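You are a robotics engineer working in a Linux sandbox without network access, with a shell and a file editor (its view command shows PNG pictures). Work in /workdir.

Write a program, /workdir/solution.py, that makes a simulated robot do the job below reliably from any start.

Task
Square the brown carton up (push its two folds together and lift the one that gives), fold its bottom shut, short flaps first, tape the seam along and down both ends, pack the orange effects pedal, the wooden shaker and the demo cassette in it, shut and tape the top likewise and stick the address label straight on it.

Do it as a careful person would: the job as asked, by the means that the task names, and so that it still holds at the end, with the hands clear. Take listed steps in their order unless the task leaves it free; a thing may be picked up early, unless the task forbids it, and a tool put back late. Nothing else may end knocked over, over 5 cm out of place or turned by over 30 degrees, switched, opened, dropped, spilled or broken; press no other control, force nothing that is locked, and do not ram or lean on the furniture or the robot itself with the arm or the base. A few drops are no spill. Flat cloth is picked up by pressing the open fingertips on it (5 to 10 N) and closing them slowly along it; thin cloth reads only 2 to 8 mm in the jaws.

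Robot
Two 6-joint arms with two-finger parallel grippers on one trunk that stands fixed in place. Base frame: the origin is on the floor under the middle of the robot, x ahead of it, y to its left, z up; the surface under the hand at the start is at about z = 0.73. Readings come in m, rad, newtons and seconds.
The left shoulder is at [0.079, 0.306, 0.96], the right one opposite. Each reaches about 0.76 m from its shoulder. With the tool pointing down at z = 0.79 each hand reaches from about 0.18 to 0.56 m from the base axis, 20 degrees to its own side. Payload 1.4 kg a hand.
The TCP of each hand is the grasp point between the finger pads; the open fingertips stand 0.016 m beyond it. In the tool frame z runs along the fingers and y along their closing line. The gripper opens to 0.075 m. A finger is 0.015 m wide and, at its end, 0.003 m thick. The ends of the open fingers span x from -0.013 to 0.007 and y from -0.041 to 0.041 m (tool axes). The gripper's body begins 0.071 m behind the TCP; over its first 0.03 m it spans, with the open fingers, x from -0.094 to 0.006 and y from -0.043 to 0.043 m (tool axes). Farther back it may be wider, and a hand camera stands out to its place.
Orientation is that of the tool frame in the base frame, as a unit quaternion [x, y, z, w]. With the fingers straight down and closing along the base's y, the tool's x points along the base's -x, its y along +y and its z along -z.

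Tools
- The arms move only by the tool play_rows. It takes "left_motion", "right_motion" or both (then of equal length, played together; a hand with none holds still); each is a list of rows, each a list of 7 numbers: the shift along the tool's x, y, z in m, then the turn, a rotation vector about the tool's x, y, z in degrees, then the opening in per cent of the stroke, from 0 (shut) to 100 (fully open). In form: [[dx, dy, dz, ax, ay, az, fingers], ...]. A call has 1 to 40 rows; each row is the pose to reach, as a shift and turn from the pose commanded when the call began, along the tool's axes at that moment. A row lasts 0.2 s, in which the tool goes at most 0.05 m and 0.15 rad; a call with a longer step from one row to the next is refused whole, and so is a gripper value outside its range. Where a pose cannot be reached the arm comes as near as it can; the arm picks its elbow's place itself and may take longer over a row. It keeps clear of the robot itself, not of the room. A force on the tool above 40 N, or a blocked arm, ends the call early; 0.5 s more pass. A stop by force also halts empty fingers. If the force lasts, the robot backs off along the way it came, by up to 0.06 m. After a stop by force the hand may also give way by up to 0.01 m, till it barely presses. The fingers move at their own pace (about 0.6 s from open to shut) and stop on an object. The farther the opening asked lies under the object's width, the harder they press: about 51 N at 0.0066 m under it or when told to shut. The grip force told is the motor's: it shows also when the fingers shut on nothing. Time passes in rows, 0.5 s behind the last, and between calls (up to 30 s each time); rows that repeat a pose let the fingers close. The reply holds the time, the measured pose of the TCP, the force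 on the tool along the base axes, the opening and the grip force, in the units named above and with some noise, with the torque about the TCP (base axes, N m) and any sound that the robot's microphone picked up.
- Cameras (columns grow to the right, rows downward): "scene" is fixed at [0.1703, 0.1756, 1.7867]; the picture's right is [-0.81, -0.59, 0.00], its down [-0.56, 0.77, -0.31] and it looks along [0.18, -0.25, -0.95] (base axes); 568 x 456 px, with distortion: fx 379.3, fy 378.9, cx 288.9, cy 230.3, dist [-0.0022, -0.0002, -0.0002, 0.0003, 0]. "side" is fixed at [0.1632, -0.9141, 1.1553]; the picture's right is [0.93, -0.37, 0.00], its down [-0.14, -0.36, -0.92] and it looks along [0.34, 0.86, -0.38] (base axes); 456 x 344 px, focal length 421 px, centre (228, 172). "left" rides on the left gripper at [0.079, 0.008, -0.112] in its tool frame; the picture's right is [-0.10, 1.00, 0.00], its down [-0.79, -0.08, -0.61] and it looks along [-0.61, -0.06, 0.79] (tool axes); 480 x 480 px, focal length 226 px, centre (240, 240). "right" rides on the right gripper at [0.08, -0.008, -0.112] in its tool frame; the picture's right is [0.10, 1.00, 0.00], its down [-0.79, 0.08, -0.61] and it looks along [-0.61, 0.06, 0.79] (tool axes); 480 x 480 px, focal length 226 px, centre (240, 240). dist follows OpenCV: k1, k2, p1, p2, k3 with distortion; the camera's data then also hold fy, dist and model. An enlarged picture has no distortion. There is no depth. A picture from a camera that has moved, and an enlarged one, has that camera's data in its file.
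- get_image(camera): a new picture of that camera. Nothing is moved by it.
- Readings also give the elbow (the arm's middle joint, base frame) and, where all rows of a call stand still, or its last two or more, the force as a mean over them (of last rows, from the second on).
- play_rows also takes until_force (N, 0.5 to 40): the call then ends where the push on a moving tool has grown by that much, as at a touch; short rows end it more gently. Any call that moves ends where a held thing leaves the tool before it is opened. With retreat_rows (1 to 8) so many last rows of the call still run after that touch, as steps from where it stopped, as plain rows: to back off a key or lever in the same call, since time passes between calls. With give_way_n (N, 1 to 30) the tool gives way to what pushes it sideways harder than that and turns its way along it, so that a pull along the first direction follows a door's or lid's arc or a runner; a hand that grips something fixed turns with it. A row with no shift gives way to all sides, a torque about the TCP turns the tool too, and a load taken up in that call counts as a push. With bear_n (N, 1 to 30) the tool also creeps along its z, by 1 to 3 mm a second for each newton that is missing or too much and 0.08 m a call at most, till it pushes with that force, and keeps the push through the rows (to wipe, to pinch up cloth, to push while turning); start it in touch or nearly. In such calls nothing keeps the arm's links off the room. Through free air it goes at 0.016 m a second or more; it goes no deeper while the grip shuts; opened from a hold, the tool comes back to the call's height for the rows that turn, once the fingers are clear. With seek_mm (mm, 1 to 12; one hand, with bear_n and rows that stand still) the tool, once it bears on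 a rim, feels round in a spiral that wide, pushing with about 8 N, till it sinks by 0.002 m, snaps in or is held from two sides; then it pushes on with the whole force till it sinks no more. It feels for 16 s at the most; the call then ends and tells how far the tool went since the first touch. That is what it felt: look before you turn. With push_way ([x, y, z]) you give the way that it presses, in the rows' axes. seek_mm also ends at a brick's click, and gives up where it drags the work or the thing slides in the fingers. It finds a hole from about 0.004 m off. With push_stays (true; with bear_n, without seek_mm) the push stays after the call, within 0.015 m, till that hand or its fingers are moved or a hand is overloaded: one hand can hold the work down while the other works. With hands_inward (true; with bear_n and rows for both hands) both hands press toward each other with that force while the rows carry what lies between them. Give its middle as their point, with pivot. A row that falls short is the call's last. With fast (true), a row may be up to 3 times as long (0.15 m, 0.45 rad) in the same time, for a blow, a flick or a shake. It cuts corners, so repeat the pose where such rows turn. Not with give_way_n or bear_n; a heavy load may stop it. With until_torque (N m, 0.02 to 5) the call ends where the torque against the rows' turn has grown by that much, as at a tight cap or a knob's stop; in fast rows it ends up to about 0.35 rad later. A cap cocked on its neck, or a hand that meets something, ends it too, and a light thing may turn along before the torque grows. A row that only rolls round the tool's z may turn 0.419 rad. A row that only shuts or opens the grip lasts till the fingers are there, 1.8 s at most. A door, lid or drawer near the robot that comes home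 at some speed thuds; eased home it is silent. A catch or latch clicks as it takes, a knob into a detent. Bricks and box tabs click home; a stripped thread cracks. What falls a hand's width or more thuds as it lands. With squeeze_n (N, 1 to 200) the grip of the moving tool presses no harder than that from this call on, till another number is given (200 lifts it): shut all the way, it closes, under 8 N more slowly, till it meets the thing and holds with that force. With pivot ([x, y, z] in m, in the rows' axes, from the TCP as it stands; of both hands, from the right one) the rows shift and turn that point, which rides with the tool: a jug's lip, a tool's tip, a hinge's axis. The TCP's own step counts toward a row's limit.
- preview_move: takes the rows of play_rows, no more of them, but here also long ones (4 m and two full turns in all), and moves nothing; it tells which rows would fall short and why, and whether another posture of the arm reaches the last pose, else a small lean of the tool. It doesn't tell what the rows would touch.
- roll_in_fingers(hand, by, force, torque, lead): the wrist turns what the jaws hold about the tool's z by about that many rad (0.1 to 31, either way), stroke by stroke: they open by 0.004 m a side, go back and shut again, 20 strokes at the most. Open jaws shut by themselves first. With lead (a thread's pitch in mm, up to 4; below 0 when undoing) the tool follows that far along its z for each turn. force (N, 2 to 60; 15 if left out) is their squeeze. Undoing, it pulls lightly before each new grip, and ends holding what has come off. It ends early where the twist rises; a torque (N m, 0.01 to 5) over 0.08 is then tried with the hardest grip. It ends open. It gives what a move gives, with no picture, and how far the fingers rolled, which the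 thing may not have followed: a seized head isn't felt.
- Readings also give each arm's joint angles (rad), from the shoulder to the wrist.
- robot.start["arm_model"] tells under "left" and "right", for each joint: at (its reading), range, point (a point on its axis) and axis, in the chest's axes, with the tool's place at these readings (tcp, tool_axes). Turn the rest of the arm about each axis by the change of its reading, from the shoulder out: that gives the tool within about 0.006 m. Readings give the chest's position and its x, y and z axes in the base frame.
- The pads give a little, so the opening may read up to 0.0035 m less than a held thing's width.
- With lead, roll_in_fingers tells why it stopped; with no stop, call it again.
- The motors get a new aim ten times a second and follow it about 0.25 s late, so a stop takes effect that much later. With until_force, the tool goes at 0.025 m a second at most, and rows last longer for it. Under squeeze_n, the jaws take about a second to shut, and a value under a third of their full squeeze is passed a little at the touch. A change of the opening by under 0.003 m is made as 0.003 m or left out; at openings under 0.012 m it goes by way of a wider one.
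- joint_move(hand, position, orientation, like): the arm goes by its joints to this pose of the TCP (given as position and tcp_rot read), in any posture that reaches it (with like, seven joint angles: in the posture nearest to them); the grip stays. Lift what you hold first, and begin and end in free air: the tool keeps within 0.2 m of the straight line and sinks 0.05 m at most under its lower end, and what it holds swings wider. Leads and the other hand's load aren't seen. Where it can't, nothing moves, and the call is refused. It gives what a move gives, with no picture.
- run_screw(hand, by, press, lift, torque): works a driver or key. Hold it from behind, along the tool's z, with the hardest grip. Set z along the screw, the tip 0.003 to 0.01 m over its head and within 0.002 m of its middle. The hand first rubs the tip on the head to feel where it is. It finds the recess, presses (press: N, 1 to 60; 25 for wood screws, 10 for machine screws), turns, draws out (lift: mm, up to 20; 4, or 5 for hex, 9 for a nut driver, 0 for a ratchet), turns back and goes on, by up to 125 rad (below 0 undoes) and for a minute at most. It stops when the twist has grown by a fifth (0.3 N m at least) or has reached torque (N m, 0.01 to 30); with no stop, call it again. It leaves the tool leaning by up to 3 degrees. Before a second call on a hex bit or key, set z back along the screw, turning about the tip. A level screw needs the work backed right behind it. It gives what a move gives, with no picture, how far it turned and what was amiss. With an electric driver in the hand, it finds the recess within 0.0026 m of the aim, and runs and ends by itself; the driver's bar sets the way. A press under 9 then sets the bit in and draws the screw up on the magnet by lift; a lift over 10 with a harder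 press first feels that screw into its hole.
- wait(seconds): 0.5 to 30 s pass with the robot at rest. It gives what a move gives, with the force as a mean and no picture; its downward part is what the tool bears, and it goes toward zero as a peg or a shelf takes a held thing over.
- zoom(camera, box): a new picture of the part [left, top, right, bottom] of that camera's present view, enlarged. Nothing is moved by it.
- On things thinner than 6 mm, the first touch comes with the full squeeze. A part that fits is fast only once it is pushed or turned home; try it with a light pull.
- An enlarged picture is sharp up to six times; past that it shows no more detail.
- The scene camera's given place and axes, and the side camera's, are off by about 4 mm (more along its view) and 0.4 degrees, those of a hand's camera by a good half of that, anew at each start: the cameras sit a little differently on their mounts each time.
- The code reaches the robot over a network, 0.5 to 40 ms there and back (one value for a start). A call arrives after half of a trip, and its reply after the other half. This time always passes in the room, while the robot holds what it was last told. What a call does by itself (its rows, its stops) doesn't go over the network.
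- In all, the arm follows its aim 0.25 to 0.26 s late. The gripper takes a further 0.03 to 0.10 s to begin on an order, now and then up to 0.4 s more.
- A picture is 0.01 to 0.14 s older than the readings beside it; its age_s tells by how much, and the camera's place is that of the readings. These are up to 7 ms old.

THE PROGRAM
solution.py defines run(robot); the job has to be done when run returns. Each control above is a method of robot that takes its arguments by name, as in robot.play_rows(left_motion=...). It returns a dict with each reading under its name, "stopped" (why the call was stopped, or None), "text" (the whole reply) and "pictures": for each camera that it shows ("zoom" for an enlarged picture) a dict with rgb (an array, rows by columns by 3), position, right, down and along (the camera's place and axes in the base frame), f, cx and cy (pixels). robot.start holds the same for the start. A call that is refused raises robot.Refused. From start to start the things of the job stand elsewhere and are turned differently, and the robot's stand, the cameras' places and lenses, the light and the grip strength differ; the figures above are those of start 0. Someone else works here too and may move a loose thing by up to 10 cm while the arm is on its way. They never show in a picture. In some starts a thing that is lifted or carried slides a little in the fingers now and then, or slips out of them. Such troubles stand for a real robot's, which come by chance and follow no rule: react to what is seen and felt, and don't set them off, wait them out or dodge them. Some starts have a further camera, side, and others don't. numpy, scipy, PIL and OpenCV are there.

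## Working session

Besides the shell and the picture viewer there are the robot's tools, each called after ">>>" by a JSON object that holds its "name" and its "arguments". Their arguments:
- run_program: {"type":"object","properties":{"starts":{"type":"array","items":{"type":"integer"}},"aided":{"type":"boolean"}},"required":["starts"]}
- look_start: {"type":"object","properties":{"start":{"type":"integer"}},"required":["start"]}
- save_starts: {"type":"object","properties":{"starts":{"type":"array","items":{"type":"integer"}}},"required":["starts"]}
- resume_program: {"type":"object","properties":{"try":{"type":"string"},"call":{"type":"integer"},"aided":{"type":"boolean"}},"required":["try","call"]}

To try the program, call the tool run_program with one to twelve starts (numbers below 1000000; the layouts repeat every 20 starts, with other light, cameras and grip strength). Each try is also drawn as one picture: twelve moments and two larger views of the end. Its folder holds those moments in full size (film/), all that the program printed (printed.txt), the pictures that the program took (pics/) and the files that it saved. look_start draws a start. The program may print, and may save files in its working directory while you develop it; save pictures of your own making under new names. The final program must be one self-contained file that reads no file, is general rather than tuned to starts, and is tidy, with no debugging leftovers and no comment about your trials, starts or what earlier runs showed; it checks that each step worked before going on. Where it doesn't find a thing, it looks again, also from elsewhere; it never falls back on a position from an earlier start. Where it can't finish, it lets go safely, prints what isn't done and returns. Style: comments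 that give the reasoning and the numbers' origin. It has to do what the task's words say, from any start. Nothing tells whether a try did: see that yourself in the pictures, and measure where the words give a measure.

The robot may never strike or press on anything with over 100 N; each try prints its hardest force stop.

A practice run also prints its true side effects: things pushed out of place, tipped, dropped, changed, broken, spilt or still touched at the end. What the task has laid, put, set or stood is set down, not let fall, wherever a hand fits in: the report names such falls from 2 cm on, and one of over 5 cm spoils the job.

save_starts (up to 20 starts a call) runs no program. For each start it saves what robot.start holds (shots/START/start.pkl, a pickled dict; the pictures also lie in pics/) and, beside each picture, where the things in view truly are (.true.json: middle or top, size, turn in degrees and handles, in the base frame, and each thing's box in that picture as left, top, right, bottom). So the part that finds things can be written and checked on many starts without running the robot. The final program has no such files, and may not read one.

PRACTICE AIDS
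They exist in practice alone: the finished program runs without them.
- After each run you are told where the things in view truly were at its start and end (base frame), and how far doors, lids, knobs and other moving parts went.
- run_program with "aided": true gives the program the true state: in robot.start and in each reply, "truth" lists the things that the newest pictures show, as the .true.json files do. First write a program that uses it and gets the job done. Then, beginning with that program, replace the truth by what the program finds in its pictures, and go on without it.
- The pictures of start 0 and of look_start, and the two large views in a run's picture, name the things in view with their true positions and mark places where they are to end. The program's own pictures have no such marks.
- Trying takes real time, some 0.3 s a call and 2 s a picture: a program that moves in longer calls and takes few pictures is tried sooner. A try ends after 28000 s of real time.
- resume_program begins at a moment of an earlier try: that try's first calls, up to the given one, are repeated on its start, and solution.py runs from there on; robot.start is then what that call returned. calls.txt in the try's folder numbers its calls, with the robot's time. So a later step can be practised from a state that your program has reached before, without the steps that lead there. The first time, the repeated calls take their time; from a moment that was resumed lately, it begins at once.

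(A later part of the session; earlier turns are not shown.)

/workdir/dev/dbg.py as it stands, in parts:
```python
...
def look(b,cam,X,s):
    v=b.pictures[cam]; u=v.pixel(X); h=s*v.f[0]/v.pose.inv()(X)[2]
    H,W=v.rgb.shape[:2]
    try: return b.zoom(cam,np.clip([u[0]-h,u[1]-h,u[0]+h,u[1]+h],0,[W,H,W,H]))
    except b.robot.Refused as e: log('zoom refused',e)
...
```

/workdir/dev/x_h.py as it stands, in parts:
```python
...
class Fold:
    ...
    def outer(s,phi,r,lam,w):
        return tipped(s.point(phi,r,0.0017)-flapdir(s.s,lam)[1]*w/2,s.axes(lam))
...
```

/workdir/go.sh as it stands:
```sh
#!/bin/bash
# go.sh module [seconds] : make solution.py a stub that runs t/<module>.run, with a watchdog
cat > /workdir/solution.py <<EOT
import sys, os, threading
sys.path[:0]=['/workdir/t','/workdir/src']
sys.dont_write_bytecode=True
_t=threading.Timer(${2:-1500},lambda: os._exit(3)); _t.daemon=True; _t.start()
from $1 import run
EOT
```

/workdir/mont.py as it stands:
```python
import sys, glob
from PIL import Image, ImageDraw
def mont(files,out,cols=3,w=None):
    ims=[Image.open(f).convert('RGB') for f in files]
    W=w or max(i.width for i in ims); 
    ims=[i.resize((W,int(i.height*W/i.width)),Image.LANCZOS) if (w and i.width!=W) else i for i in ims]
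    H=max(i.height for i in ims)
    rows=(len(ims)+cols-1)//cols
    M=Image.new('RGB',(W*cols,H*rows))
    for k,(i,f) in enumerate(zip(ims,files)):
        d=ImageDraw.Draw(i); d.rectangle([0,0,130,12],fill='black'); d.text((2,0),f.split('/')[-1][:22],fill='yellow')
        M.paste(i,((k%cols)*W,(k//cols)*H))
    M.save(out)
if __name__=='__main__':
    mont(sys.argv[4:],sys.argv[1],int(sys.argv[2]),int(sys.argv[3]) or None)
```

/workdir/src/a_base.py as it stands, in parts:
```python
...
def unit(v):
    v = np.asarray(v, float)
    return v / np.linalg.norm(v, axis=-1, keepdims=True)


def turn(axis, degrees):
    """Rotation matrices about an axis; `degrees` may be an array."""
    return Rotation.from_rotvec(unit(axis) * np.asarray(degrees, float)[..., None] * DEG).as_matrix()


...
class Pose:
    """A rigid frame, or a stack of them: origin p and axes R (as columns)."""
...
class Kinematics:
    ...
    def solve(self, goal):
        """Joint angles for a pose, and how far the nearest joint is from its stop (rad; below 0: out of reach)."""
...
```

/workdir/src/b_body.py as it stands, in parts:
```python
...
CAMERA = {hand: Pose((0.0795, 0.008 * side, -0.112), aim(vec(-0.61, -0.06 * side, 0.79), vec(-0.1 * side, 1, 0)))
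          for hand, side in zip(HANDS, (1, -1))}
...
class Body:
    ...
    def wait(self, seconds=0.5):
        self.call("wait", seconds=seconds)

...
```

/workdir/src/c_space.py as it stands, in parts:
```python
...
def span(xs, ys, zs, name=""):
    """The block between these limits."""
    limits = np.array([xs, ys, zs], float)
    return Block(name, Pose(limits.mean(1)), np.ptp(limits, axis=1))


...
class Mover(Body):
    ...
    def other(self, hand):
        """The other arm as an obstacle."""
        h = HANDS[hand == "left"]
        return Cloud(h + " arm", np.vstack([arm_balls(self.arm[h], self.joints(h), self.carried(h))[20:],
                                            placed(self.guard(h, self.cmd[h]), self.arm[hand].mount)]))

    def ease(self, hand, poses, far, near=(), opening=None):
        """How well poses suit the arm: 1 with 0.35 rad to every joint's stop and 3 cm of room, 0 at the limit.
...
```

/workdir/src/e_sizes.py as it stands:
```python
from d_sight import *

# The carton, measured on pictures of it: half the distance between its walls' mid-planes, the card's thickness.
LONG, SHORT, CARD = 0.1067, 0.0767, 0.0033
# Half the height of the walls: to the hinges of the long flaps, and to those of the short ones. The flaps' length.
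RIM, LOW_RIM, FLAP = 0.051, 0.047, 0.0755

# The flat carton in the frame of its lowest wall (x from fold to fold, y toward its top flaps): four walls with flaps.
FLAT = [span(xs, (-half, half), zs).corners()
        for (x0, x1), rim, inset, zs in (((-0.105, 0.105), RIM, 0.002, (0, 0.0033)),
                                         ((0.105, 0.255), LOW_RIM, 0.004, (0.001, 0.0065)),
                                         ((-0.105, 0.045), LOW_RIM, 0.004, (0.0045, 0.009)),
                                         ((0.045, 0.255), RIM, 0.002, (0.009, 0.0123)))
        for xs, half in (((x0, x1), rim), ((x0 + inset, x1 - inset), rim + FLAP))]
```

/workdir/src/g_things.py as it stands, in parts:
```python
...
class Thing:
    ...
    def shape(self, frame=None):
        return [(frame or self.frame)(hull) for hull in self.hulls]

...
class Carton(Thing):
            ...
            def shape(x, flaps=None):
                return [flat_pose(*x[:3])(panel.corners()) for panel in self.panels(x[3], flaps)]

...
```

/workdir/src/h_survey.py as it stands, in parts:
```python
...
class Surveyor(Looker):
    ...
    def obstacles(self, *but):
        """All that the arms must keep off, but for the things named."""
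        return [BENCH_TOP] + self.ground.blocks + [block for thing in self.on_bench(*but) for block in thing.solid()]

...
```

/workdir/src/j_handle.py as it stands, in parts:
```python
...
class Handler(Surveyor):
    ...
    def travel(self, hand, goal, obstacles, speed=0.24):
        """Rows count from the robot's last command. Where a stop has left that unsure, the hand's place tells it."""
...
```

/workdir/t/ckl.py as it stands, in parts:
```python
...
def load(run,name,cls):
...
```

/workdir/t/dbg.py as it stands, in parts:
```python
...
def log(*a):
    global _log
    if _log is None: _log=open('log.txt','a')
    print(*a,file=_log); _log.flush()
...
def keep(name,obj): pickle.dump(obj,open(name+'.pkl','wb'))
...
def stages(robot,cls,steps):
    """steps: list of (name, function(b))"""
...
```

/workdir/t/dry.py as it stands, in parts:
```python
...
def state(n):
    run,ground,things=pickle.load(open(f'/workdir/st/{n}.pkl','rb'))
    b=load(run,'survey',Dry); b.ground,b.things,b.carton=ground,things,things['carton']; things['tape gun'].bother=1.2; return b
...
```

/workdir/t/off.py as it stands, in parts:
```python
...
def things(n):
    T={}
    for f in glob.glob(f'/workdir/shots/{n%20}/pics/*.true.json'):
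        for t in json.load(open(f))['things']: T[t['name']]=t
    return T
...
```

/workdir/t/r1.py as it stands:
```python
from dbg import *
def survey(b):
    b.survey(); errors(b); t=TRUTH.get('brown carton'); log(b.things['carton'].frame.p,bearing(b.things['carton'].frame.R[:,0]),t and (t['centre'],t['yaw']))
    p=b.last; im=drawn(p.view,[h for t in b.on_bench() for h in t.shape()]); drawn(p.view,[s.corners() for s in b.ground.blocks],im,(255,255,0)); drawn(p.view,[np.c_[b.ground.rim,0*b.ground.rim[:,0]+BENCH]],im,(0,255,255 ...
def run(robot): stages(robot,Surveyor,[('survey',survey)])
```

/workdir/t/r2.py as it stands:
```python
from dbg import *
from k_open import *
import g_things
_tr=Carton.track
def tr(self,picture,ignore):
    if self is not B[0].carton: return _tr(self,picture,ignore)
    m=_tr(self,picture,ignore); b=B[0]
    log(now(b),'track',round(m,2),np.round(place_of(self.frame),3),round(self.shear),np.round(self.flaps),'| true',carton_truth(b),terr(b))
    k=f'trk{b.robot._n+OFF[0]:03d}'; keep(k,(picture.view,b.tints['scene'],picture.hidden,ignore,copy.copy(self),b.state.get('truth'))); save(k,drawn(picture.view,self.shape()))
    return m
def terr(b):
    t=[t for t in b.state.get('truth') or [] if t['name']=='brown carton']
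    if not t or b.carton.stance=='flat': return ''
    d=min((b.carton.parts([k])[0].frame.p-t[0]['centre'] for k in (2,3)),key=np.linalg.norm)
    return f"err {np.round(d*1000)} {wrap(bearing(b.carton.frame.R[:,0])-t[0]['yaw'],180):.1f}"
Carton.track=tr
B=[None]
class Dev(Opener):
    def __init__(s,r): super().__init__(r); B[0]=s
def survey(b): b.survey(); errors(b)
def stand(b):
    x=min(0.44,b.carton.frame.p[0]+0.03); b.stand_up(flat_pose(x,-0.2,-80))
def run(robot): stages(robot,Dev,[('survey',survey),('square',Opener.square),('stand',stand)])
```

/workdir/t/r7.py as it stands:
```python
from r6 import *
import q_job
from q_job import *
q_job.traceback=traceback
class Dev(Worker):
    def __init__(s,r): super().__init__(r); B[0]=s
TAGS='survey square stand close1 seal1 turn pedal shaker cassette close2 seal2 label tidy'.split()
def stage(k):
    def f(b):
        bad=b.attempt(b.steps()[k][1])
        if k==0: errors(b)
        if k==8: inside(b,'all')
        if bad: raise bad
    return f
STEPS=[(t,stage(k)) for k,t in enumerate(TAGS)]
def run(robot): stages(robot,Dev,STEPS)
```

View /workdir/runs/105_start18/film.png

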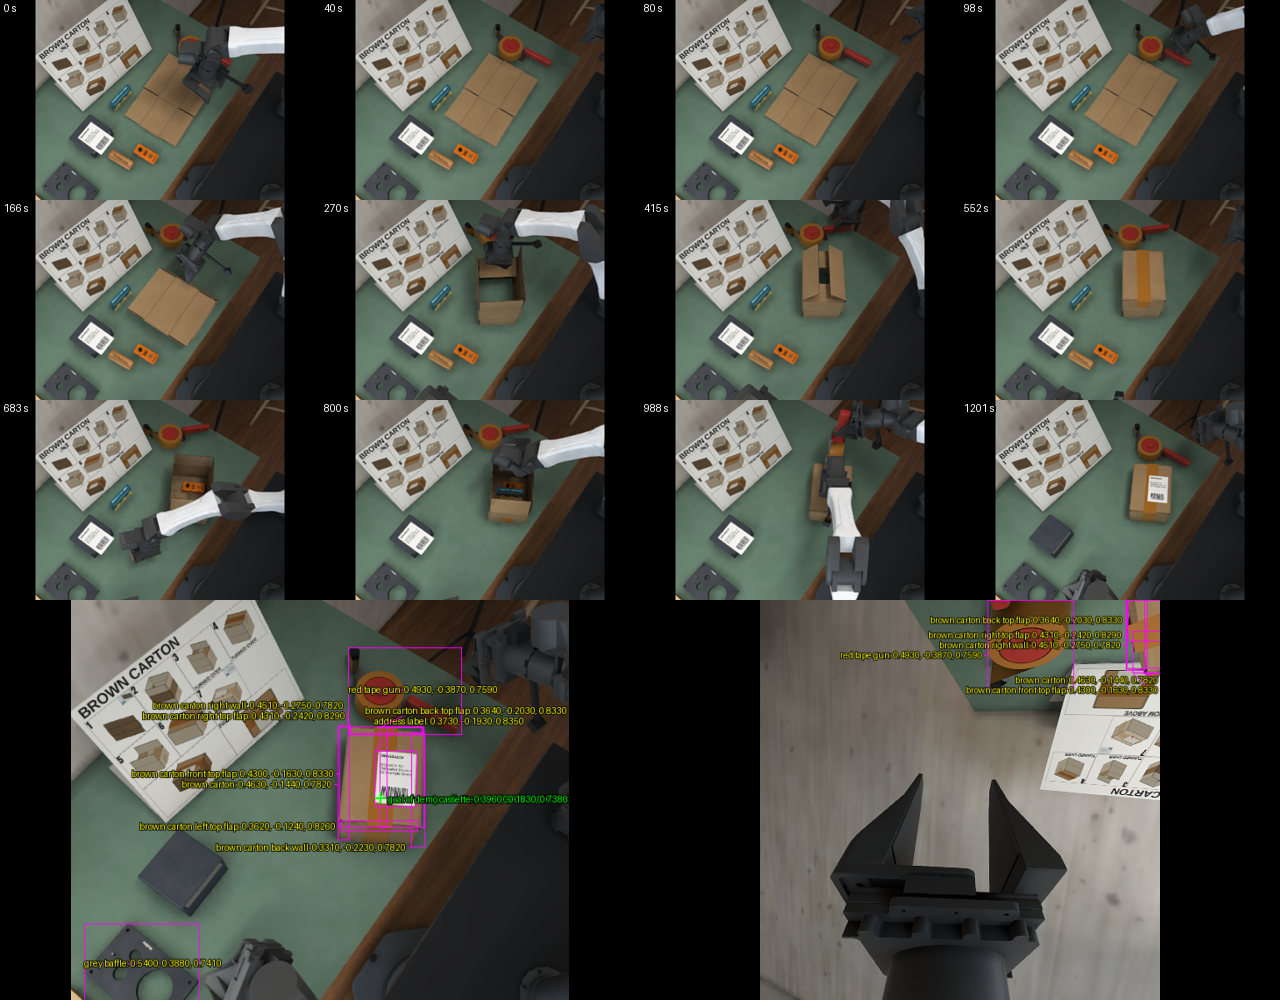

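```bash
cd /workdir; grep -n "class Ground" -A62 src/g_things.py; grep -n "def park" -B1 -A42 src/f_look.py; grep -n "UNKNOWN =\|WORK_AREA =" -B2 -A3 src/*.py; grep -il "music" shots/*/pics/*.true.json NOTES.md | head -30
```

```text
238:class Ground:
239-    """The bench seen from above on a 5 mm grid: its extent, and what else stands on it."""
240-
241-    STEP = 0.005
242-
243-    def __init__(self, picture, known):
244-        xs, ys = np.meshgrid(np.arange(0, 1, self.STEP), np.arange(-0.9, 0.7, self.STEP), indexing="ij")
245-        self.points = np.stack([xs, ys, 0 * xs + BENCH], -1)
246-        pixels = picture.view.pixel(self.points).astype(np.float32)
247-
248-        def from_above(mask):
249-            return cv2.remap(mask.astype(np.uint8), pixels[..., 0], pixels[..., 1], cv2.INTER_NEAREST) > 0
250-
251-        green = ndimage.binary_opening(from_above(picture.evidence("bench") > 0), iterations=2)
252-        seen = ndimage.binary_erosion(from_above(~picture.hidden), iterations=4)
253-        # The bench is a rectangle. Its corners may be out of sight, so it is laid along the edge that shows best.
254-        hull = cv2.convexHull(np.vstack(blobs(green, 400)).astype(np.int32))[:, 0]
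255-        border = ndimage.binary_dilation(green, iterations=2) & seen
256-        shown = [np.sum(border & (cv2.line(np.zeros(green.shape), a.tolist(), b.tolist(), 1) > 0)) for a, b in zip(hull, np.roll(hull, -1, 0))]
257-        corners = self.at(hull)
258-        axes = turn(UP, bearing((np.roll(corners, -1, 0) - corners)[np.argmax(shown)]))[:2, :2]
259-        (x0, y0), (x1, y1) = (corners @ axes).min(0), (corners @ axes).max(0)
260-        self.rim = vec((x0, y0), (x1, y0), (x1, y1), (x0, y1)) @ axes.T
261-        mine = cv2.dilate(silhouette(picture.view, known), np.ones((7, 7), np.uint8)) if known else np.zeros_like(picture.hidden)
262-        unknown = ~green & seen & from_above(mine == 0) & (self.depth(self.points) > 0.01)
263-        white = ndimage.binary_closing(from_above(picture.evidence("white") > 0) & unknown, iterations=3)
264-        self.blocks = [self.sign(self.at(patch)) for patch in blobs(ndimage.binary_opening(white, iterations=2), 500)]
265-        unknown &= ~ndimage.binary_fill_holes(white) & (self.depth(self.points) > 0.05)  # the robot's head may overlap the edge
266-        for patch in blobs(ndimage.binary_opening(unknown), 20):
267-            (x, y), size, angle = cv2.minAreaRect(self.at(patch))
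268-            if len(patch) < 6000 and not any(block.distance(vec(x, y, BENCH)) < 0.1 for block in self.blocks if block.name == "sign"):
269-                # The parts of other jobs are low: none of those within reach is over 6 cm.
270-                self.blocks.append(upright(size[0] + self.STEP, size[1] + self.STEP, 0.06).within(flat_pose(x, y, angle), "part"))
271-
272-    def at(self, patch):
273-        return self.points[patch[:, 1], patch[:, 0], :2].astype(np.float32)
274-
275-    @staticmethod
276-    def sign(points):
277-        """An instruction sheet that stands on its longest edge facing the robot: 0.3 m high, leaning back 30 degrees."""
278-        rim = cv2.approxPolyDP(cv2.convexHull(points), 0.012, True)[:, 0].astype(float)
279-        sides = np.roll(rim, -1, 0) - rim
280-        k = int(np.argmax(-sides[:, 1]))
281-        frame = flat_pose(*(rim[k] + sides[k] / 2), bearing(sides[k]) + 90)
282-        width = np.linalg.norm(sides[k]) / 2 + 0.01
283-        return span((0, 0.15), (-width, width), (-0.05, 0.31)).within(frame * Pose(R=turn(vec(0, 1, 0), 30)), "sign")
284-
285-    def depth(self, points):
286-        """How far points lie inside the bench's rim."""
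287-        sides = unit(np.roll(self.rim, -1, 0) - self.rim)
288-        inward = np.stack([-sides[:, 1], sides[:, 0]], -1)
289-        return (points[..., :2] @ inward.T - dot(self.rim, inward)).min(-1)
74-
75:    def park(self, hand, obstacles, points=None):
76-        """Draw a hand back beside its shoulder, where it hides the least of `points` from the scene camera."""
77-        arm, side = self.arm[hand], 1 if hand == "left" else -1
78-        poses = Pose.stack([by_tip(arm.base + r * heading(side * azimuth) + rise * UP,
79-                                   sin(lean) * heading(side * azimuth) - cos(lean) * UP, -heading(side * (azimuth + roll)))
80-                            for r, lean in ((0.17, 20), (0.22, 25), (0.27, 45), (0.33, 60)) for rise in (0.02, 0.07)
81-                            for azimuth in (0, 20, 40, 60, 80) for roll in (-45, 0, 45)])
82-        q = arm.solve(poses)[0]
83-        score = np.minimum(self.ease(hand, poses, list(obstacles) + [self.other(hand)]), 0.8)
84-        score -= 0.03 * np.linalg.norm(q - self.joints(hand), axis=1)
85-        if points is not None:
86-            score += 10 * np.minimum(clearance(arm_balls(arm, q, self.carried(hand)), [self.sight_lines(points)]), 0.02)
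87-        self.travel(hand, poses[int(score.argmax())], obstacles)
88-
89-    def clear_view(self, points, obstacles, hands=HANDS):
90-        """Park the hands that stand between the scene camera and these points."""
91-        for h in hands:
92-            if clearance(arm_balls(self.arm[h], self.joints(h), self.carried(h)), [self.sight_lines(points)]) < 0.01:
93-                self.park(h, obstacles, points)
94-
95-    def showing(self, hand, point, obstacles):
96-        """Poses that show a point to the hand's camera, and their ease."""
97-        axes = orientations(80)
98-        camera = Pose(R=axes) * CAMERA[hand]
99-        # The fingers cover the lower part of the picture, so the point goes a little above its middle.
100-        line = unit(camera.R[..., 2] - 0.3 * camera.R[..., 1])
101-        poses = Pose(np.vstack([point - far * line - camera.p for far in (0.25, 0.33)]), np.vstack([axes, axes]))
102-        poses = poses[np.tile(camera.R[:, 2, 2], 2) < -0.5]
103-        return poses, self.ease(hand, poses, list(obstacles) + [self.other(hand)], (), 0.0)
104-
105-    def viewpoints(self, hand, point, obstacles, count):
106-        """Some of those poses, with the joints' angles as unlike as can be."""
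107-        poses, ease = self.showing(hand, point, obstacles)
108-        poses = poses[ease >= min(0.6, np.sort(ease)[-count])]
109-        q = self.arm[hand].solve(poses)[0]
110-        chosen = [0]
111-        for _ in range(count):
112-            unlike = np.linalg.norm((q[:, None] - q[chosen]) * vec(2, 1, 1, 1, 1, 0.7), axis=-1).min(1)
113-            chosen.append(int(unlike.argmax()))
114-        return [poses[i] for i in sorted(chosen[1:], key=lambda i: q[i, 5])]
115-
116-    def calibrate(self, place, shots):
117-        """Find the errors of both arms and the three cameras from (camera, joints, *border_map) of the flat carton.
src/h_survey.py-3-BENCH_TOP = span((0.0, 1.2), (-1.0, 1.0), (BENCH - 0.3, BENCH), "bench")
src/h_survey.py-4-# Before the things are known, the arms keep above all that may lie on the bench.
src/h_survey.py:5:UNKNOWN = span((0.0, 1.2), (-1.0, 1.0), (BENCH - 0.3, BENCH + 0.09), "low things")
src/h_survey.py-6-# The part of the bench on which the job's things may lie.
src/h_survey.py:7:WORK_AREA = np.array([(x, y, BENCH) for x in np.linspace(0.25, 0.65, 6) for y in np.linspace(-0.55, 0.25, 11)])
src/h_survey.py-8-
src/h_survey.py-9-
src/h_survey.py-10-def around(point, radius):
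NOTES.md
```

```bash
cd /workdir; ls shots/18/pics; ls runs/105_start18/pics/*.png | xargs -n1 basename | grep -v zoom | tr '\n' ' '; P=runs/105_start18/pics; python3 mont.py v/a.png 4 330 shots/18/pics/*.png $(ls $P/*_left.png | head -8) 
```

```text
000_left.json
000_left.png
000_left.true.json
000_right.json
000_right.png
000_right.true.json
000_scene.json
000_scene.png
000_scene.true.json
000_side.json
000_side.png
000_side.true.json
000_left.png 000_right.png 000_scene.png 000_side.png 005_scene.png 006_scene.png 012_left.png 016_left.png 019_left.png 023_left.png 026_left.png 030_left.png 037_right.png 041_right.png 045_right.png 049_right.png 052_right.png 056_right.png 062_scene.png 065_scene.png 068_scene.png 071_scene.png 076_scene.png 079_scene.png 088_right.png 109_right.png 293_right.png 360_left.png 365_right.png 389_right.png 395_right.png 409_left.png 422_left.png 440_right.png 446_right.png 461_right.png 487_right.png 492_right.png 505_right.png 601_right.png 675_left.png 680_right.png 686_left.png 693_left.png 738_right.png 
```

View /workdir/v/a.png

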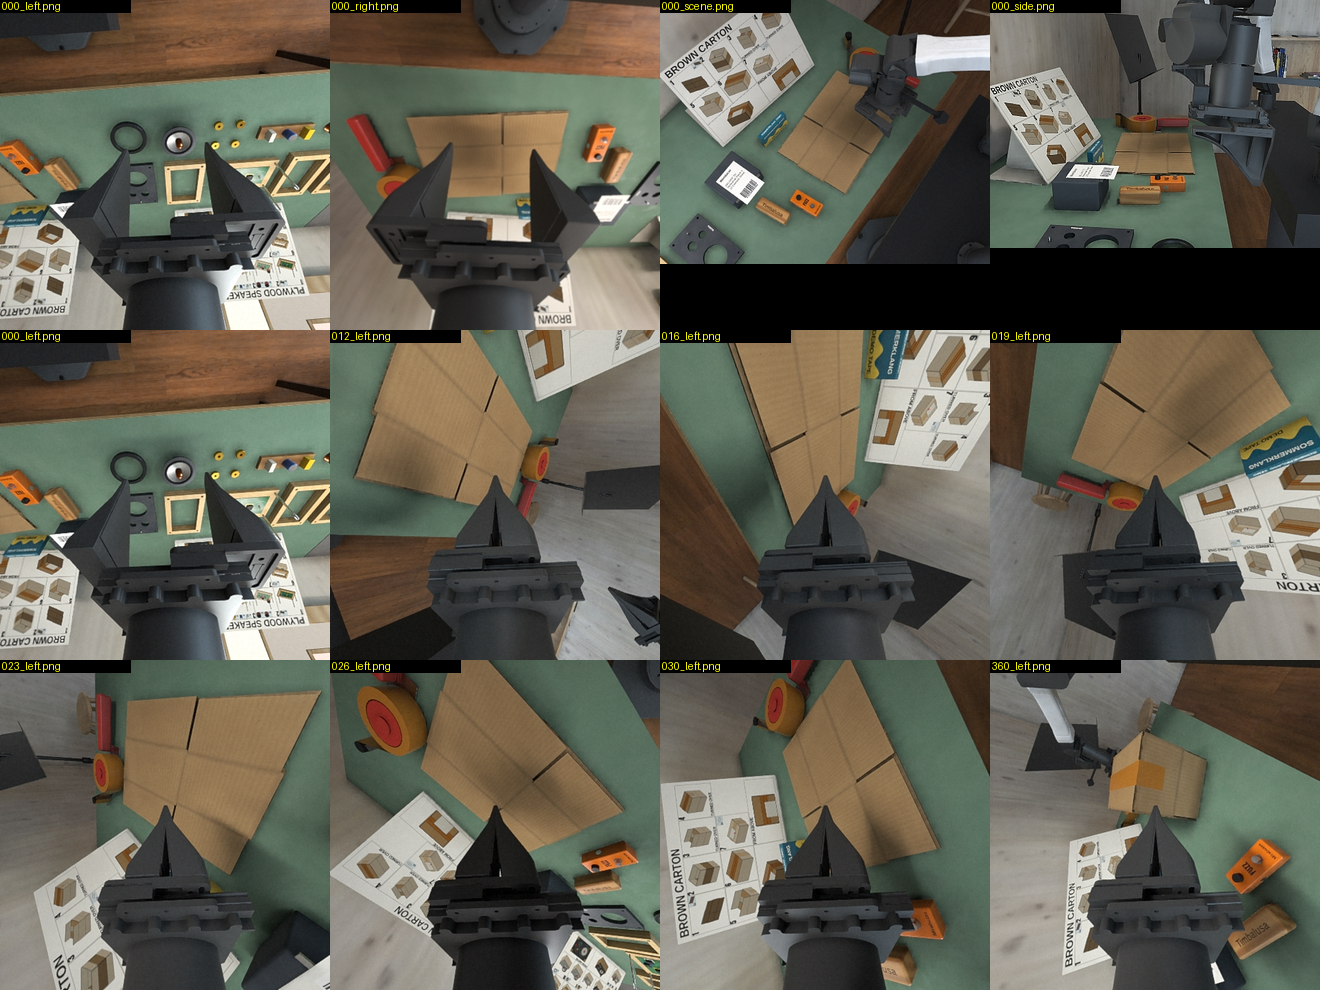

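```bash
cd /workdir; P=runs/105_start18/pics; python3 - <<'EOF'
import cv2,numpy as np
P='/workdir/runs/105_start18/pics/'
fs=[P+'000_side.png',P+'012_left.png',P+'023_left.png',P+'360_left.png',P+'675_left.png',P+'686_left.png']
T=[]
for f in fs:
    a=cv2.imread(f); c=np.zeros((480,480,3),np.uint8); c[:a.shape[0],:a.shape[1]]=a
    c=(255*(c/255)**0.6).astype(np.uint8)
    for k in range(0,480,50):
        cv2.line(c,(k,0),(k,6),(0,0,255)); cv2.line(c,(0,k),(6,k),(0,0,255)); cv2.putText(c,str(k),(k+2,16),0,.35,(0,0,255)); cv2.putText(c,str(k),(8,k+4),0,.35,(0,0,255))
    T.append(c)
cv2.imwrite('/workdir/v/a.png',np.vstack([np.hstack(T[:3]),np.hstack(T[3:])]))
EOF
cat $P/012_left.json | head -c 600
```

```text
{"position": [0.3637, 0.0831, 0.9541], "right": [0.3661, -0.5515, 0.7495], "down": [-0.93, -0.247, 0.2724], "along": [0.0349, -0.7967, -0.6033], "f": 225.9, "cx": 240.0, "cy": 240.0, "age_s": 0.102}
```

View /workdir/v/a.png

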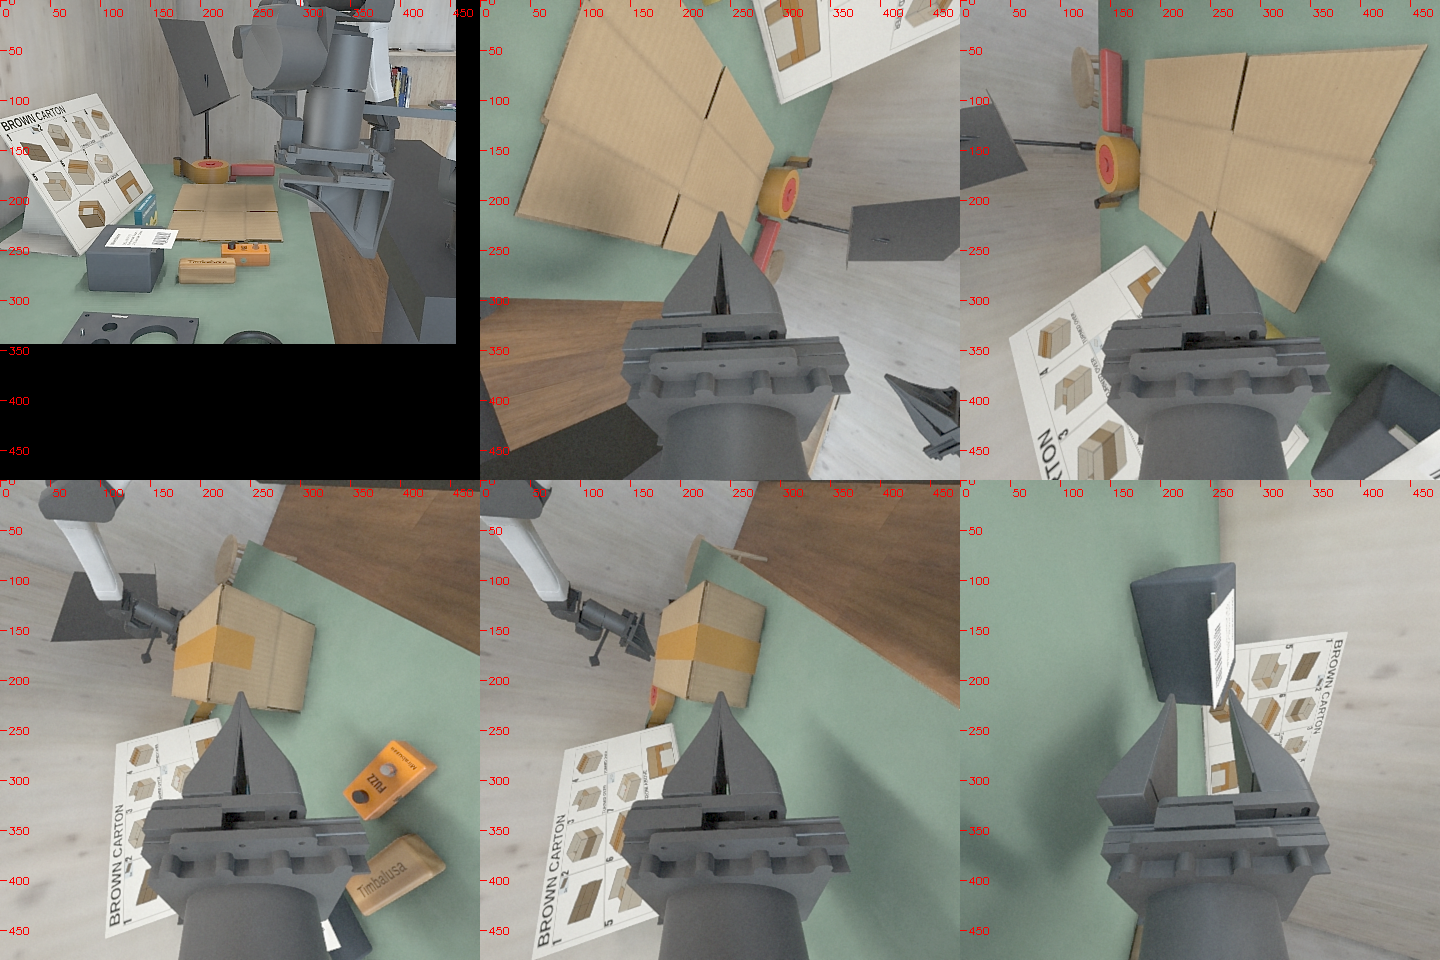

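```bash
cd /workdir/t; cat > p21.py <<'EOF'
from dry import *
import json
Pp='/workdir/runs/105_start18/pics/'
def ray(n,u,v):
    j=json.load(open(Pp+n+'.json')); d=np.array(j['along'])+np.array(j['right'])*(u-j['cx'])/j['f']+np.array(j['down'])*(v-j['cy'])/j['f']
    return np.array(j['position']),d/np.linalg.norm(d)
def tri(*obs):
    A=0;B=0;R=[ray(*o) for o in obs]
    for p,d in R: M=np.eye(3)-np.outer(d,d); A=A+M; B=B+M@p
    x=np.linalg.solve(A,B); print(np.round(x,3),[round(np.linalg.norm(np.cross(x-p,d)),3) for p,d in R]); return x
tri(('000_side',196,114),('012_left',371,207),('023_left',67,170))
tri(('000_side',230,95),('012_left',367,262),('023_left',30,95),('360_left',153,94))
tri(('000_side',160,18),('360_left',51,161))
tri(('000_side',211,21),('360_left',70,92))
tri(('000_side',207,158),('012_left',318,220),('023_left',130,146))
for n in range(20):
    b=state(n); r=b.ground.rim; s=[k for k in b.ground.blocks if k.name=='sign']
    print(n,np.round(r[np.argsort(r[:,1])[:2]],2).tolist(),[P(k.frame) for k in s], 'gun',P(b.things['tape gun'].frame))
for n in ['365_right','389_right','395_right','440_right','446_right','461_right','487_right','492_right','505_right','601_right','680_right']: print(n,json.load(open(Pp+n+'.json'))['position'],end=' ')
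EOF
python3 p21.py; grep -n "def obstacles" -A14 ../src/h_survey.py; grep -n "def face" -A22 ../src/*.py
```

```text
[ 0.593 -0.559  0.868] [np.float64(0.035), np.float64(0.037), np.float64(0.003)]
[ 0.489 -0.862  0.884] [np.float64(0.05), np.float64(0.059), np.float64(0.015), np.float64(0.018)]
[ 0.737 -0.668  1.186] [np.float64(0.018), np.float64(0.018)]
[ 0.618 -1.043  1.186] [np.float64(0.017), np.float64(0.017)]
[ 0.528 -0.512  0.748] [np.float64(0.034), np.float64(0.025), np.float64(0.013)]
0 [[0.94, -0.7], [0.24, -0.7]] ['(840,-251,-3)', '(835,468,0)'] gun (508,-523,7)
1 [[0.25, -0.65], [0.96, -0.64]] ['(834,-259,7)'] gun (490,-501,4)
2 [[0.89, -0.6], [0.2, -0.6]] ['(802,-122,-1)', '(785,561,-3)'] gun (474,-451,-3)
3 [[0.94, -0.69], [0.25, -0.69]] ['(797,-248,1)', '(832,485,-1)'] gun (468,-513,13)
4 [[0.94, -0.6], [0.25, -0.6]] ['(850,-195,0)'] gun (440,-419,15)
5 [[1.0, -0.6], [0.3, -0.6]] ['(890,-163,-1)'] gun (523,-468,9)
6 [[0.9, -0.64], [0.2, -0.64]] ['(781,-139,-14)'] gun (434,-485,20)
7 [[0.21, -0.7], [0.9, -0.7]] ['(777,-216,1)'] gun (423,-554,-5)
8 [[0.9, -0.6], [0.2, -0.6]] ['(790,-163,-1)'] gun (426,-469,9)
9 [[0.21, -0.7], [0.9, -0.7]] ['(790,-266,-1)'] gun (425,-571,9)
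10 [[0.99, -0.65], [0.29, -0.65]] ['(900,-196,-3)', '(885,409,-43)'] gun (646,-513,-2)
11 [[0.85, -0.7], [0.17, -0.7]] ['(737,-324,-1)'] gun (409,-519,20)
12 [[0.46, -0.74], [-0.03, -0.25]] ['(690,-366,-47)'] gun (268,-332,-44)
13 [[0.84, -0.66], [0.15, -0.65]] ['(732,-199,5)'] gun (396,-504,-1)
14 [[0.84, -0.66], [0.15, -0.65]] ['(747,-254,4)', '(742,475,1)'] gun (388,-557,2)
15 [[0.94, -0.61], [0.25, -0.6]] ['(872,-157,-2)', '(835,552,0)'] gun (439,-470,11)
16 [[0.16, -0.75], [0.85, -0.75]] ['(707,-437,-1)', '(740,395,-3)'] gun (368,-578,11)
17 [[0.89, -0.65], [0.2, -0.65]] ['(787,-217,-1)'] gun (422,-527,9)
18 [[0.94, -0.55], [0.25, -0.55]] ['(834,-96,-7)'] gun (492,-391,4)
19 [[0.85, -0.61], [0.2, -0.6]] ['(789,-70,6)'] gun (448,-466,4)
365_right [0.4707, -0.4417, 1.0148] 389_right [0.2355, 0.1022, 0.9086] 395_right [0.3167, -0.2873, 1.0806] 440_right [0.3323, -0.0041, 0.9193] 446_right [0.2821, -0.2203, 1.0766] 461_right [0.6023, -0.1805, 0.8556] 487_right [0.4741, 0.0312, 0.9834] 492_right [0.3, -0.2553, 1.0966] 505_right [0.3413, -0.2293, 1.0784] 601_right [0.5975, -0.4239, 0.9352] 680_right [0.4384, -0.4685, 0.9314] 34:    def obstacles(self, *but):
35-        """All that the arms must keep off, but for the things named."""
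36-        return [BENCH_TOP] + self.ground.blocks + [block for thing in self.on_bench(*but) for block in thing.solid()]
37-
38-    def face(self, hand, point, normal):
39-        """Show a point to the hand's camera, as nearly from along `normal` as there is room for."""
40-        poses, ease = self.showing(hand, point, self.obstacles())
41-        way = np.linalg.norm(self.arm[hand].solve(poses)[0] - self.joints(hand), axis=1)
42-        score = np.minimum(4 * ease, 2) + 2 * unit((poses * CAMERA[hand]).p - point) @ normal - 0.1 * way
43-        self.move({hand: [0.0]})
44-        self.travel(hand, poses[int(score.argmax())], self.obstacles())
45-        self.wait()
46-
47-    def possible(self, point):
48-        """Whether one of the job's things can be at this point: on the bench, within reach, not in a sign."""
../src/h_survey.py:38:    def face(self, hand, point, normal):
../src/h_survey.py-39-        """Show a point to the hand's camera, as nearly from along `normal` as there is room for."""
../src/h_survey.py-40-        poses, ease = self.showing(hand, point, self.obstacles())
../src/h_survey.py-41-        way = np.linalg.norm(self.arm[hand].solve(poses)[0] - self.joints(hand), axis=1)
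../src/h_survey.py-42-        score = np.minimum(4 * ease, 2) + 2 * unit((poses * CAMERA[hand]).p - point) @ normal - 0.1 * way
../src/h_survey.py-43-        self.move({hand: [0.0]})
../src/h_survey.py-44-        self.travel(hand, poses[int(score.argmax())], self.obstacles())
../src/h_survey.py-45-        self.wait()
../src/h_survey.py-46-
../src/h_survey.py-47-    def possible(self, point):
../src/h_survey.py-48-        """Whether one of the job's things can be at this point: on the bench, within reach, not in a sign."""
../src/h_survey.py-49-        signs = [block for block in self.ground.blocks if block.name == "sign"]
../src/h_survey.py-50-        reach = min(np.linalg.norm(point - arm.base) for arm in self.arm.values())
../src/h_survey.py-51-        return self.ground.depth(point) > 0.005 and reach < 0.78 and point[1] < 0.35 and clearance(sized(point, 0)[None], signs) > 0
../src/h_survey.py-52-
../src/h_survey.py-53-    def search(self, thing, obstacles):
../src/h_survey.py-54-        """Find a thing with the scene camera: where it was, where its colour shows, and then all over the bench."""
../src/h_survey.py-55-        others = [hull for other in self.on_bench(thing) for hull in other.shape()]
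../src/h_survey.py-56-        radius = 0.07 + np.ptp(np.vstack(thing.hulls), axis=0).max() / 2
../src/h_survey.py-57-
../src/h_survey.py-58-        def spots():
../src/h_survey.py-59-            if thing.frame is not None:
../src/h_survey.py-60-                self.clear_view(np.vstack(thing.shape()), obstacles)
```

```bash
cd /workdir; python3 - <<'EOF'
import cv2,numpy as np,glob,json
T=[]
for n in range(20):
    f=f'/workdir/shots/{n}/pics/000_side'
    try: j=json.load(open(f+'.json'))
    except: continue
    print(n,np.round(j['position'],2),np.round(j['along'],2),end=' | ')
    if j['position'][1]>0:
        a=cv2.imread(f+'.png'); c=np.zeros((344,456,3),np.uint8); c[:a.shape[0],:a.shape[1]]=a[:344,:456]
        c=(255*(c/255)**0.6).astype(np.uint8)
        for k in range(0,456,50):
            cv2.line(c,(k,0),(k,6),(0,0,255)); cv2.line(c,(0,k),(6,k),(0,0,255)); cv2.putText(c,str(k),(k+2,16),0,.35,(0,0,255)); cv2.putText(c,str(k),(8,k+4),0,.35,(0,0,255))
        cv2.putText(c,str(n),(400,210),0,.8,(0,0,255),2)
        T.append(c[:220])
while len(T)%3: T.append(0*T[0])
cv2.imwrite('/workdir/v/a.png',np.vstack([np.hstack(T[i:i+3]) for i in range(0,len(T),3)]))
EOF
```

```text
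0 [ 0.16 -0.91  1.16] [ 0.34  0.86 -0.38] | 1 [-0.25 -1.54  1.48] [ 0.42  0.82 -0.39] | 2 [ 0.15 -0.83  1.09] [ 0.37  0.88 -0.3 ] | 3 [ 0.11 -0.85  1.22] [ 0.42  0.79 -0.45] | 4 [0.53 0.88 1.26] [-0.09 -0.91 -0.4 ] | 5 [ 0.08 -1.1   1.32] [ 0.36  0.85 -0.39] | 6 [0.36 0.67 1.22] [ 0.04 -0.89 -0.45] | 7 [ 0.02 -0.9   1.16] [ 0.45  0.79 -0.41] | 8 [0.13 0.71 1.15] [ 0.35 -0.88 -0.31] | 9 [-0.05 -0.82  1.22] [ 0.52  0.74 -0.43] | 10 [0.08 0.66 1.2 ] [ 0.36 -0.85 -0.37] | 11 [ 0.08 -0.96  1.22] [ 0.32  0.86 -0.4 ] | 12 [0.46 0.97 1.11] [ 0.01 -0.97 -0.25] | 13 [ 0.32 -0.96  1.07] [ 0.01  0.97 -0.24] | 14 [ 0.02 -1.63  1.4 ] [ 0.21  0.92 -0.34] | 15 [-0.09  1.05  1.2 ] [ 0.39 -0.88 -0.26] | 16 [ 0.11 -1.03  1.32] [ 0.26  0.82 -0.51] | 17 [-0.   -0.84  1.16] [ 0.52  0.78 -0.35] | 18 [0.35 0.95 1.16] [ 0.09 -0.95 -0.28] | 19 [-0.04 -0.74  1.07] [ 0.6   0.76 -0.26] | 
```

View /workdir/v/a.png

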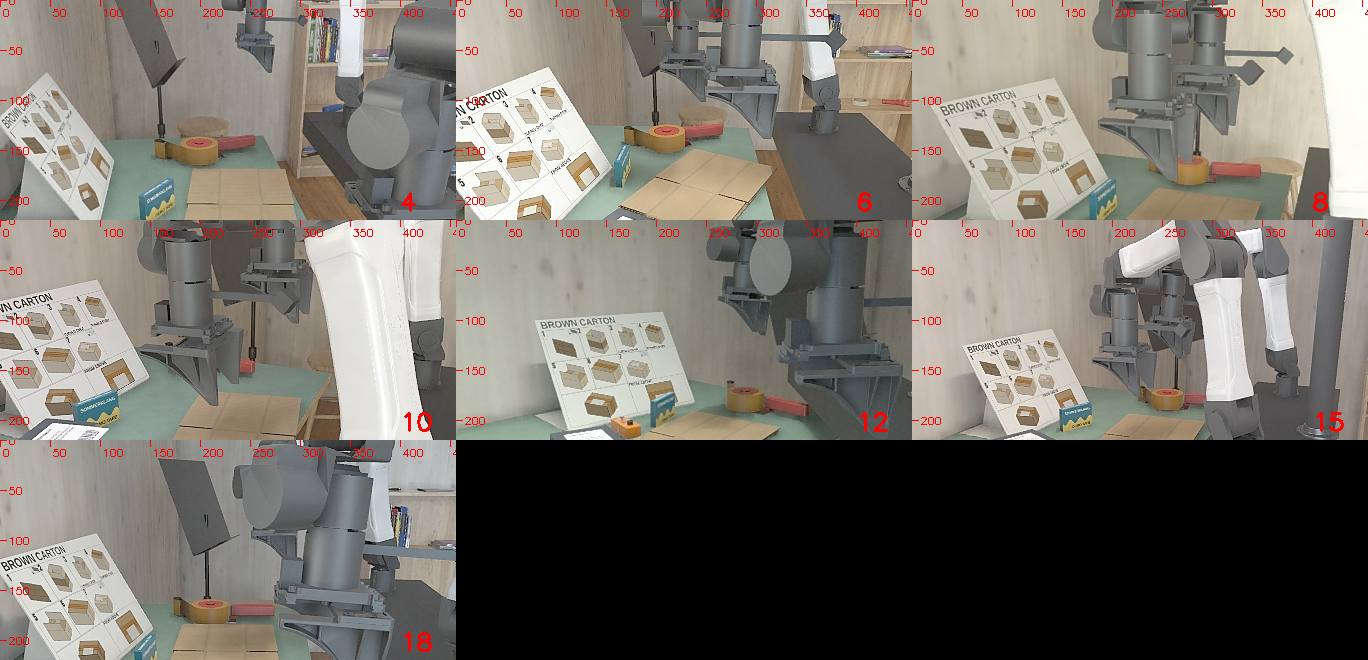

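```bash
cd /workdir/t; cat ckl.py | head -40; grep -n "class View" -A32 ../src/b_body.py
```

```text
from off import *
import builtins, types
builtins.save=builtins.keep=lambda *a:None; builtins.log=print; builtins.peek=lambda *a,**k:None; builtins.now=lambda b:''
def load(run,name,cls):
    d=sorted(glob.glob(f'/workdir/runs/{run}*'))[0]
    k=[l.split() for l in open(d+'/marks.txt') if l.split()[0]==name][-1][2]
    d,start,_,_=pickle.load(open(f'/workdir/ck/{k}.pkl','rb'))
    b=cls(types.SimpleNamespace(start=start)); d.pop("trunk"); d.pop("loose",0); b.__dict__.update(d)
    def play(rows,options):
        for h in rows[-1]: b.cmd[h],b.grip[h]=rows[-1][h]
        setq(b,{h:b.arm[h].solve(b.cmd[h])[0] for h in HANDS})
        for h in HANDS: b.state[h+'_grip_width']=b.grip[h] if h not in b.held else 0.022
        m=min(b.arm[h].solve(Pose.stack([r[h][0] for r in rows]))[1].min() for h in rows[0])
        if m<0: print('   !! out of reach',list(rows[0]),round(m,2))
    b.play=play; b.wait=lambda *a:None; b.track=lambda *a:None; b.confirm=lambda *a:True; b.find=lambda *a:None
    return b
def pic(b,run,name,cam='scene'):
    import json; from PIL import Image
    d=sorted(glob.glob(f'/workdir/runs/{run}*'))[0]; j=json.load(open(f'{d}/pics/{name}.json')); j['rgb']=np.array(Image.open(f'{d}/pics/{name}.png').convert('RGB'))
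    return b.develop(cam,j)
8:class View:
9-    """A picture with its camera: maps between pixels and the base frame."""
10-
11-    def __init__(self, data, correction=Pose()):
12-        self.rgb = np.ascontiguousarray(data["rgb"])
13-        self.size = vec(*self.rgb.shape[1::-1])
14-        self.given = Pose(data["position"], aim(data["along"], np.array(data["right"], float)))
15-        self.pose = correction * self.given
16-        self.f = vec(data["f"], data.get("fy", data["f"]))
17-        self.c = vec(data["cx"], data["cy"])
18-        self.dist = np.array(data.get("dist", np.zeros(5)), float)
19-
20-    def pixel(self, points):
21-        d = (points - self.pose.p) @ self.pose.R
22-        xy = d[..., :2] / np.maximum(d[..., 2:], 1e-3)
23-        if self.dist.any():
24-            k1, k2, p1, p2, k3 = self.dist
25-            x, y = xy[..., 0], xy[..., 1]
26-            r2 = np.minimum(x * x + y * y, 1.5)
27-            radial = 1 + r2 * (k1 + r2 * (k2 + r2 * k3))
28-            xy = np.stack([x * radial + 2 * p1 * x * y + p2 * (r2 + 2 * x * x),
29-                           y * radial + p1 * (r2 + 2 * y * y) + 2 * p2 * x * y], -1)
30-        return xy * self.f + self.c - 0.5
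31-
32-    def ray(self, pixels):
33-        xy = (np.asarray(pixels, float) + 0.5 - self.c) / self.f
34-        if self.dist.any():
35-            xy = cv2.undistortPoints(xy.reshape(-1, 1, 2), np.eye(3), self.dist).reshape(xy.shape)
36-        return np.concatenate([xy, np.ones_like(xy[..., :1])], -1) @ self.pose.R.T
37-
38-    def hit(self, pixels, z):
39-        """Where the pixels' rays meet the level z."""
40-        d = self.ray(pixels)
```

```bash
cd /workdir/t; grep -n "def stages" -A32 r2.py dbg.py r1.py 2>/dev/null | head -60; cat > r11.py <<'EOF'
from r7 import *
def gaze(b):
    target=vec(0.58,-0.75,1.0); V=[]
    for h,at in (('right',(0.3,-0.3,1.1)),('right',(0.62,-0.3,1.0)),('right',(0.22,-0.6,1.1)),('right',(0.45,-0.35,0.92)),('right',(0.2,-0.72,1.0))):
        at=vec(*at); cam=Pose(at,aim(unit(target-at),UP)@turn(UP,np.arange(0,360,20))@turn(vec(1,0,0),-15))
        poses=cam*CAMERA[h].inv(); wall=span((0.4,1),(-1.2,-0.58),(0,1.5))
        e=b.ease(h,poses,b.obstacles()+[b.other(h),wall]); log(at,e.max())
        if e.max()<0.1: continue
        b.travel(h,poses[int(e.argmax())],b.obstacles()+[wall]); b.wait(); V.append(b.look(h).view)
    keep('gaze',V)
def run(robot): stages(robot,Dev,[STEPS[0],('gaze',gaze)])
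EOF
cd ..; ./go.sh r11 600
```

```text
dbg.py:64:def stages(robot,cls,steps):
dbg.py-65-    """steps: list of (name, function(b))"""
dbg.py-66-    done=None
dbg.py-67-    if robot.start['t']>0:
dbg.py-68-        num=lambda k: np.array([float(x) for x in k.split('_')])
dbg.py-69-        far=lambda f: np.abs((num(os.path.basename(f)[:-4])-num(key(robot.start)))*(1,300,300)).sum()
dbg.py-70-        f=min(glob.glob('/workdir/ck/*.pkl'),key=far); log('resume',f,key(robot.start))
dbg.py-71-        d,start,done,OFF[0]=pickle.load(open(f,'rb'))
dbg.py-72-        b=cls(types.SimpleNamespace(start=start)); d.pop("trunk"); d.pop("loose",0); b.__dict__.update(d); b.robot=robot
dbg.py-73-        if not all(hasattr(z,"name") and z.name!="work" for z in b.zone): b.zone=[]
dbg.py-74-        b.state.update({k:v for k,v in robot.start.items() if k!='pictures'})
dbg.py-75-    else:
dbg.py-76-        start=dict(robot.start); b=cls(robot); b.allcams=start['pictures']
dbg.py-77-    names=[n for n,_ in steps]
dbg.py-78-    for name,s in steps[names.index(done)+1 if done else 0:]:
dbg.py-79-        t0=time.time()
dbg.py-80-        try: s(b)
dbg.py-81-        except Exception:
dbg.py-82-            log(traceback.format_exc()[-600:]); peek(b,'failed') if b.things['carton'].frame is not None else 0; return
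dbg.py-83-        b.wait(0.5); n=OFF[0]+robot._n-1
dbg.py-84-        pickle.dump(({k:v for k,v in b.__dict__.items() if k not in('robot','last')},start,name,n),open(f'/workdir/ck/{key(b.state)}.pkl','wb'))
dbg.py-85-        os.symlink(f'/workdir/ck/{key(b.state)}.pkl',f'ck_{name}.pkl') if 0 else open('marks.txt','a').write(f'{name} {n} {key(b.state)}\n')
dbg.py-86-        log(f'MARK {name} call {n} t={b.state["t"]:.0f} real {time.time()-t0:.0f} MB {__import__("resource").getrusage(0).ru_maxrss>>10}')
dbg.py-87-builtins.save=save; builtins.keep=keep
```

>>> {"name": "resume_program", "arguments": {"try": "105_start18", "call": 68, "aided": true}}

```text
start 18: the program ran to its end; ended at 123 s after 18 calls; force stops 0; side effects: none; picture: runs/106_start18/film.png
truly, at the start (base frame, m): brown carton middle [0.451, -0.067, 0.732], turned -86.0 degrees; orange effects pedal middle [0.393, 0.119, 0.749], turned -84.0 degrees; brown carton inside top [0.407, -0.07, 0.808], turned -86.0 degrees; wooden shaker middle [0.456, 0.195, 0.748], turned 97.0 degrees; demo cassette middle [0.617, 0.0, 0.765], turned -92.0 degrees; address label middle [0.57, 0.192, 0.805], turned -88.0 degrees; woofer middle [0.365, 0.515, 0.759], turned -90.0 degrees; brown carton back bottom flap middle [0.373, -0.223, 0.741], turned to 0.0 degrees (shut 90.0, open 0.0); brown carton front bottom flap middle [0.363, -0.073, 0.732], turned to 0.0 degrees (shut 90.0, open 0.0); brown carton left bottom flap middle [0.365, -0.043, 0.738], turned to 0.0 degrees (shut 90.0, open 0.0); woofer ring middle [0.365, 0.395, 0.735], turned -90.0 degrees; brass thumb nut middle [0.345, 0.613, 0.737], turned -90.0 degrees; brown carton back wall middle [0.462, -0.216, 0.741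], turned to 178.0 degrees (shut 90.0, open 0.0); brown carton left wall middle [0.449, -0.037, 0.738], turned to 2.0 degrees (shut 90.0, open 0.0); brass thumb nut middle [0.4, 0.613, 0.737], turned -90.0 degrees; brown carton back top flap middle [0.55, -0.21, 0.741], turned to 0.0 degrees (shut 90.0, open 0.0)
truly, at the end (base frame, m): brown carton middle [0.451, -0.067, 0.732], turned -86.0 degrees; orange effects pedal middle [0.393, 0.119, 0.749], turned -84.0 degrees; brown carton inside top [0.407, -0.07, 0.808], turned -86.0 degrees; wooden shaker middle [0.456, 0.195, 0.748], turned 97.0 degrees; demo cassette middle [0.617, 0.0, 0.765], turned -92.0 degrees; address label middle [0.57, 0.192, 0.805], turned -88.0 degrees; woofer middle [0.365, 0.515, 0.759], turned -90.0 degrees; brass thumb nut middle [0.345, 0.613, 0.737], turned -90.0 degrees; woofer ring middle [0.365, 0.395, 0.735], turned -90.0 degrees; brass thumb nut middle [0.4, 0.613, 0.737], turned -90.0 degrees; plywood frame middle [0.54, 0.535, 0.742], turned 0.0 degrees; grey baffle middle [0.54, 0.388, 0.741], turned 0.0 degrees; oak parts strip middle [0.375, 0.785, 0.736], turned -90.0 degrees; speaker back panel middle [0.52, 0.715, 0.788], turned -90.0 degrees; music stand middle [0.615, -0.853, 0.598], turned -100.0 degrees
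truly, parts that move: brown carton back bottom flap turns from 90 (shut) to 0 (open) degrees: 0 at the start, 0 to 0 on the way, 0 at the end; brown carton front bottom flap turns from 90 (shut) to 0 (open) degrees: 0 at the start, 0 to 0 on the way, 0 at the end; brown carton left bottom flap turns from 90 (shut) to 0 (open) degrees: 0 at the start, 0 to 0 on the way, 0 at the end; brown carton back wall turns from 90 (shut) to 0 (open) degrees: 178 at the start, 178 to 178 on the way, 178 at the end; brown carton left wall turns from 90 (shut) to 0 (open) degrees: 2 at the start, 2 to 2 on the way, 2 at the end; brown carton back top flap turns from 90 (shut) to 0 (open) degrees: 0 at the start, 0 to 0 on the way, 0 at the end; brown carton front top flap turns from 90 (shut) to 0 (open) degrees: 0 at the start, 0 to 0 on the way, 0 at the end; brown carton left top flap turns from 90 (shut) to 0 (open) degrees: 0 at the start, 0 to 0 on the way, 0 at the end
```

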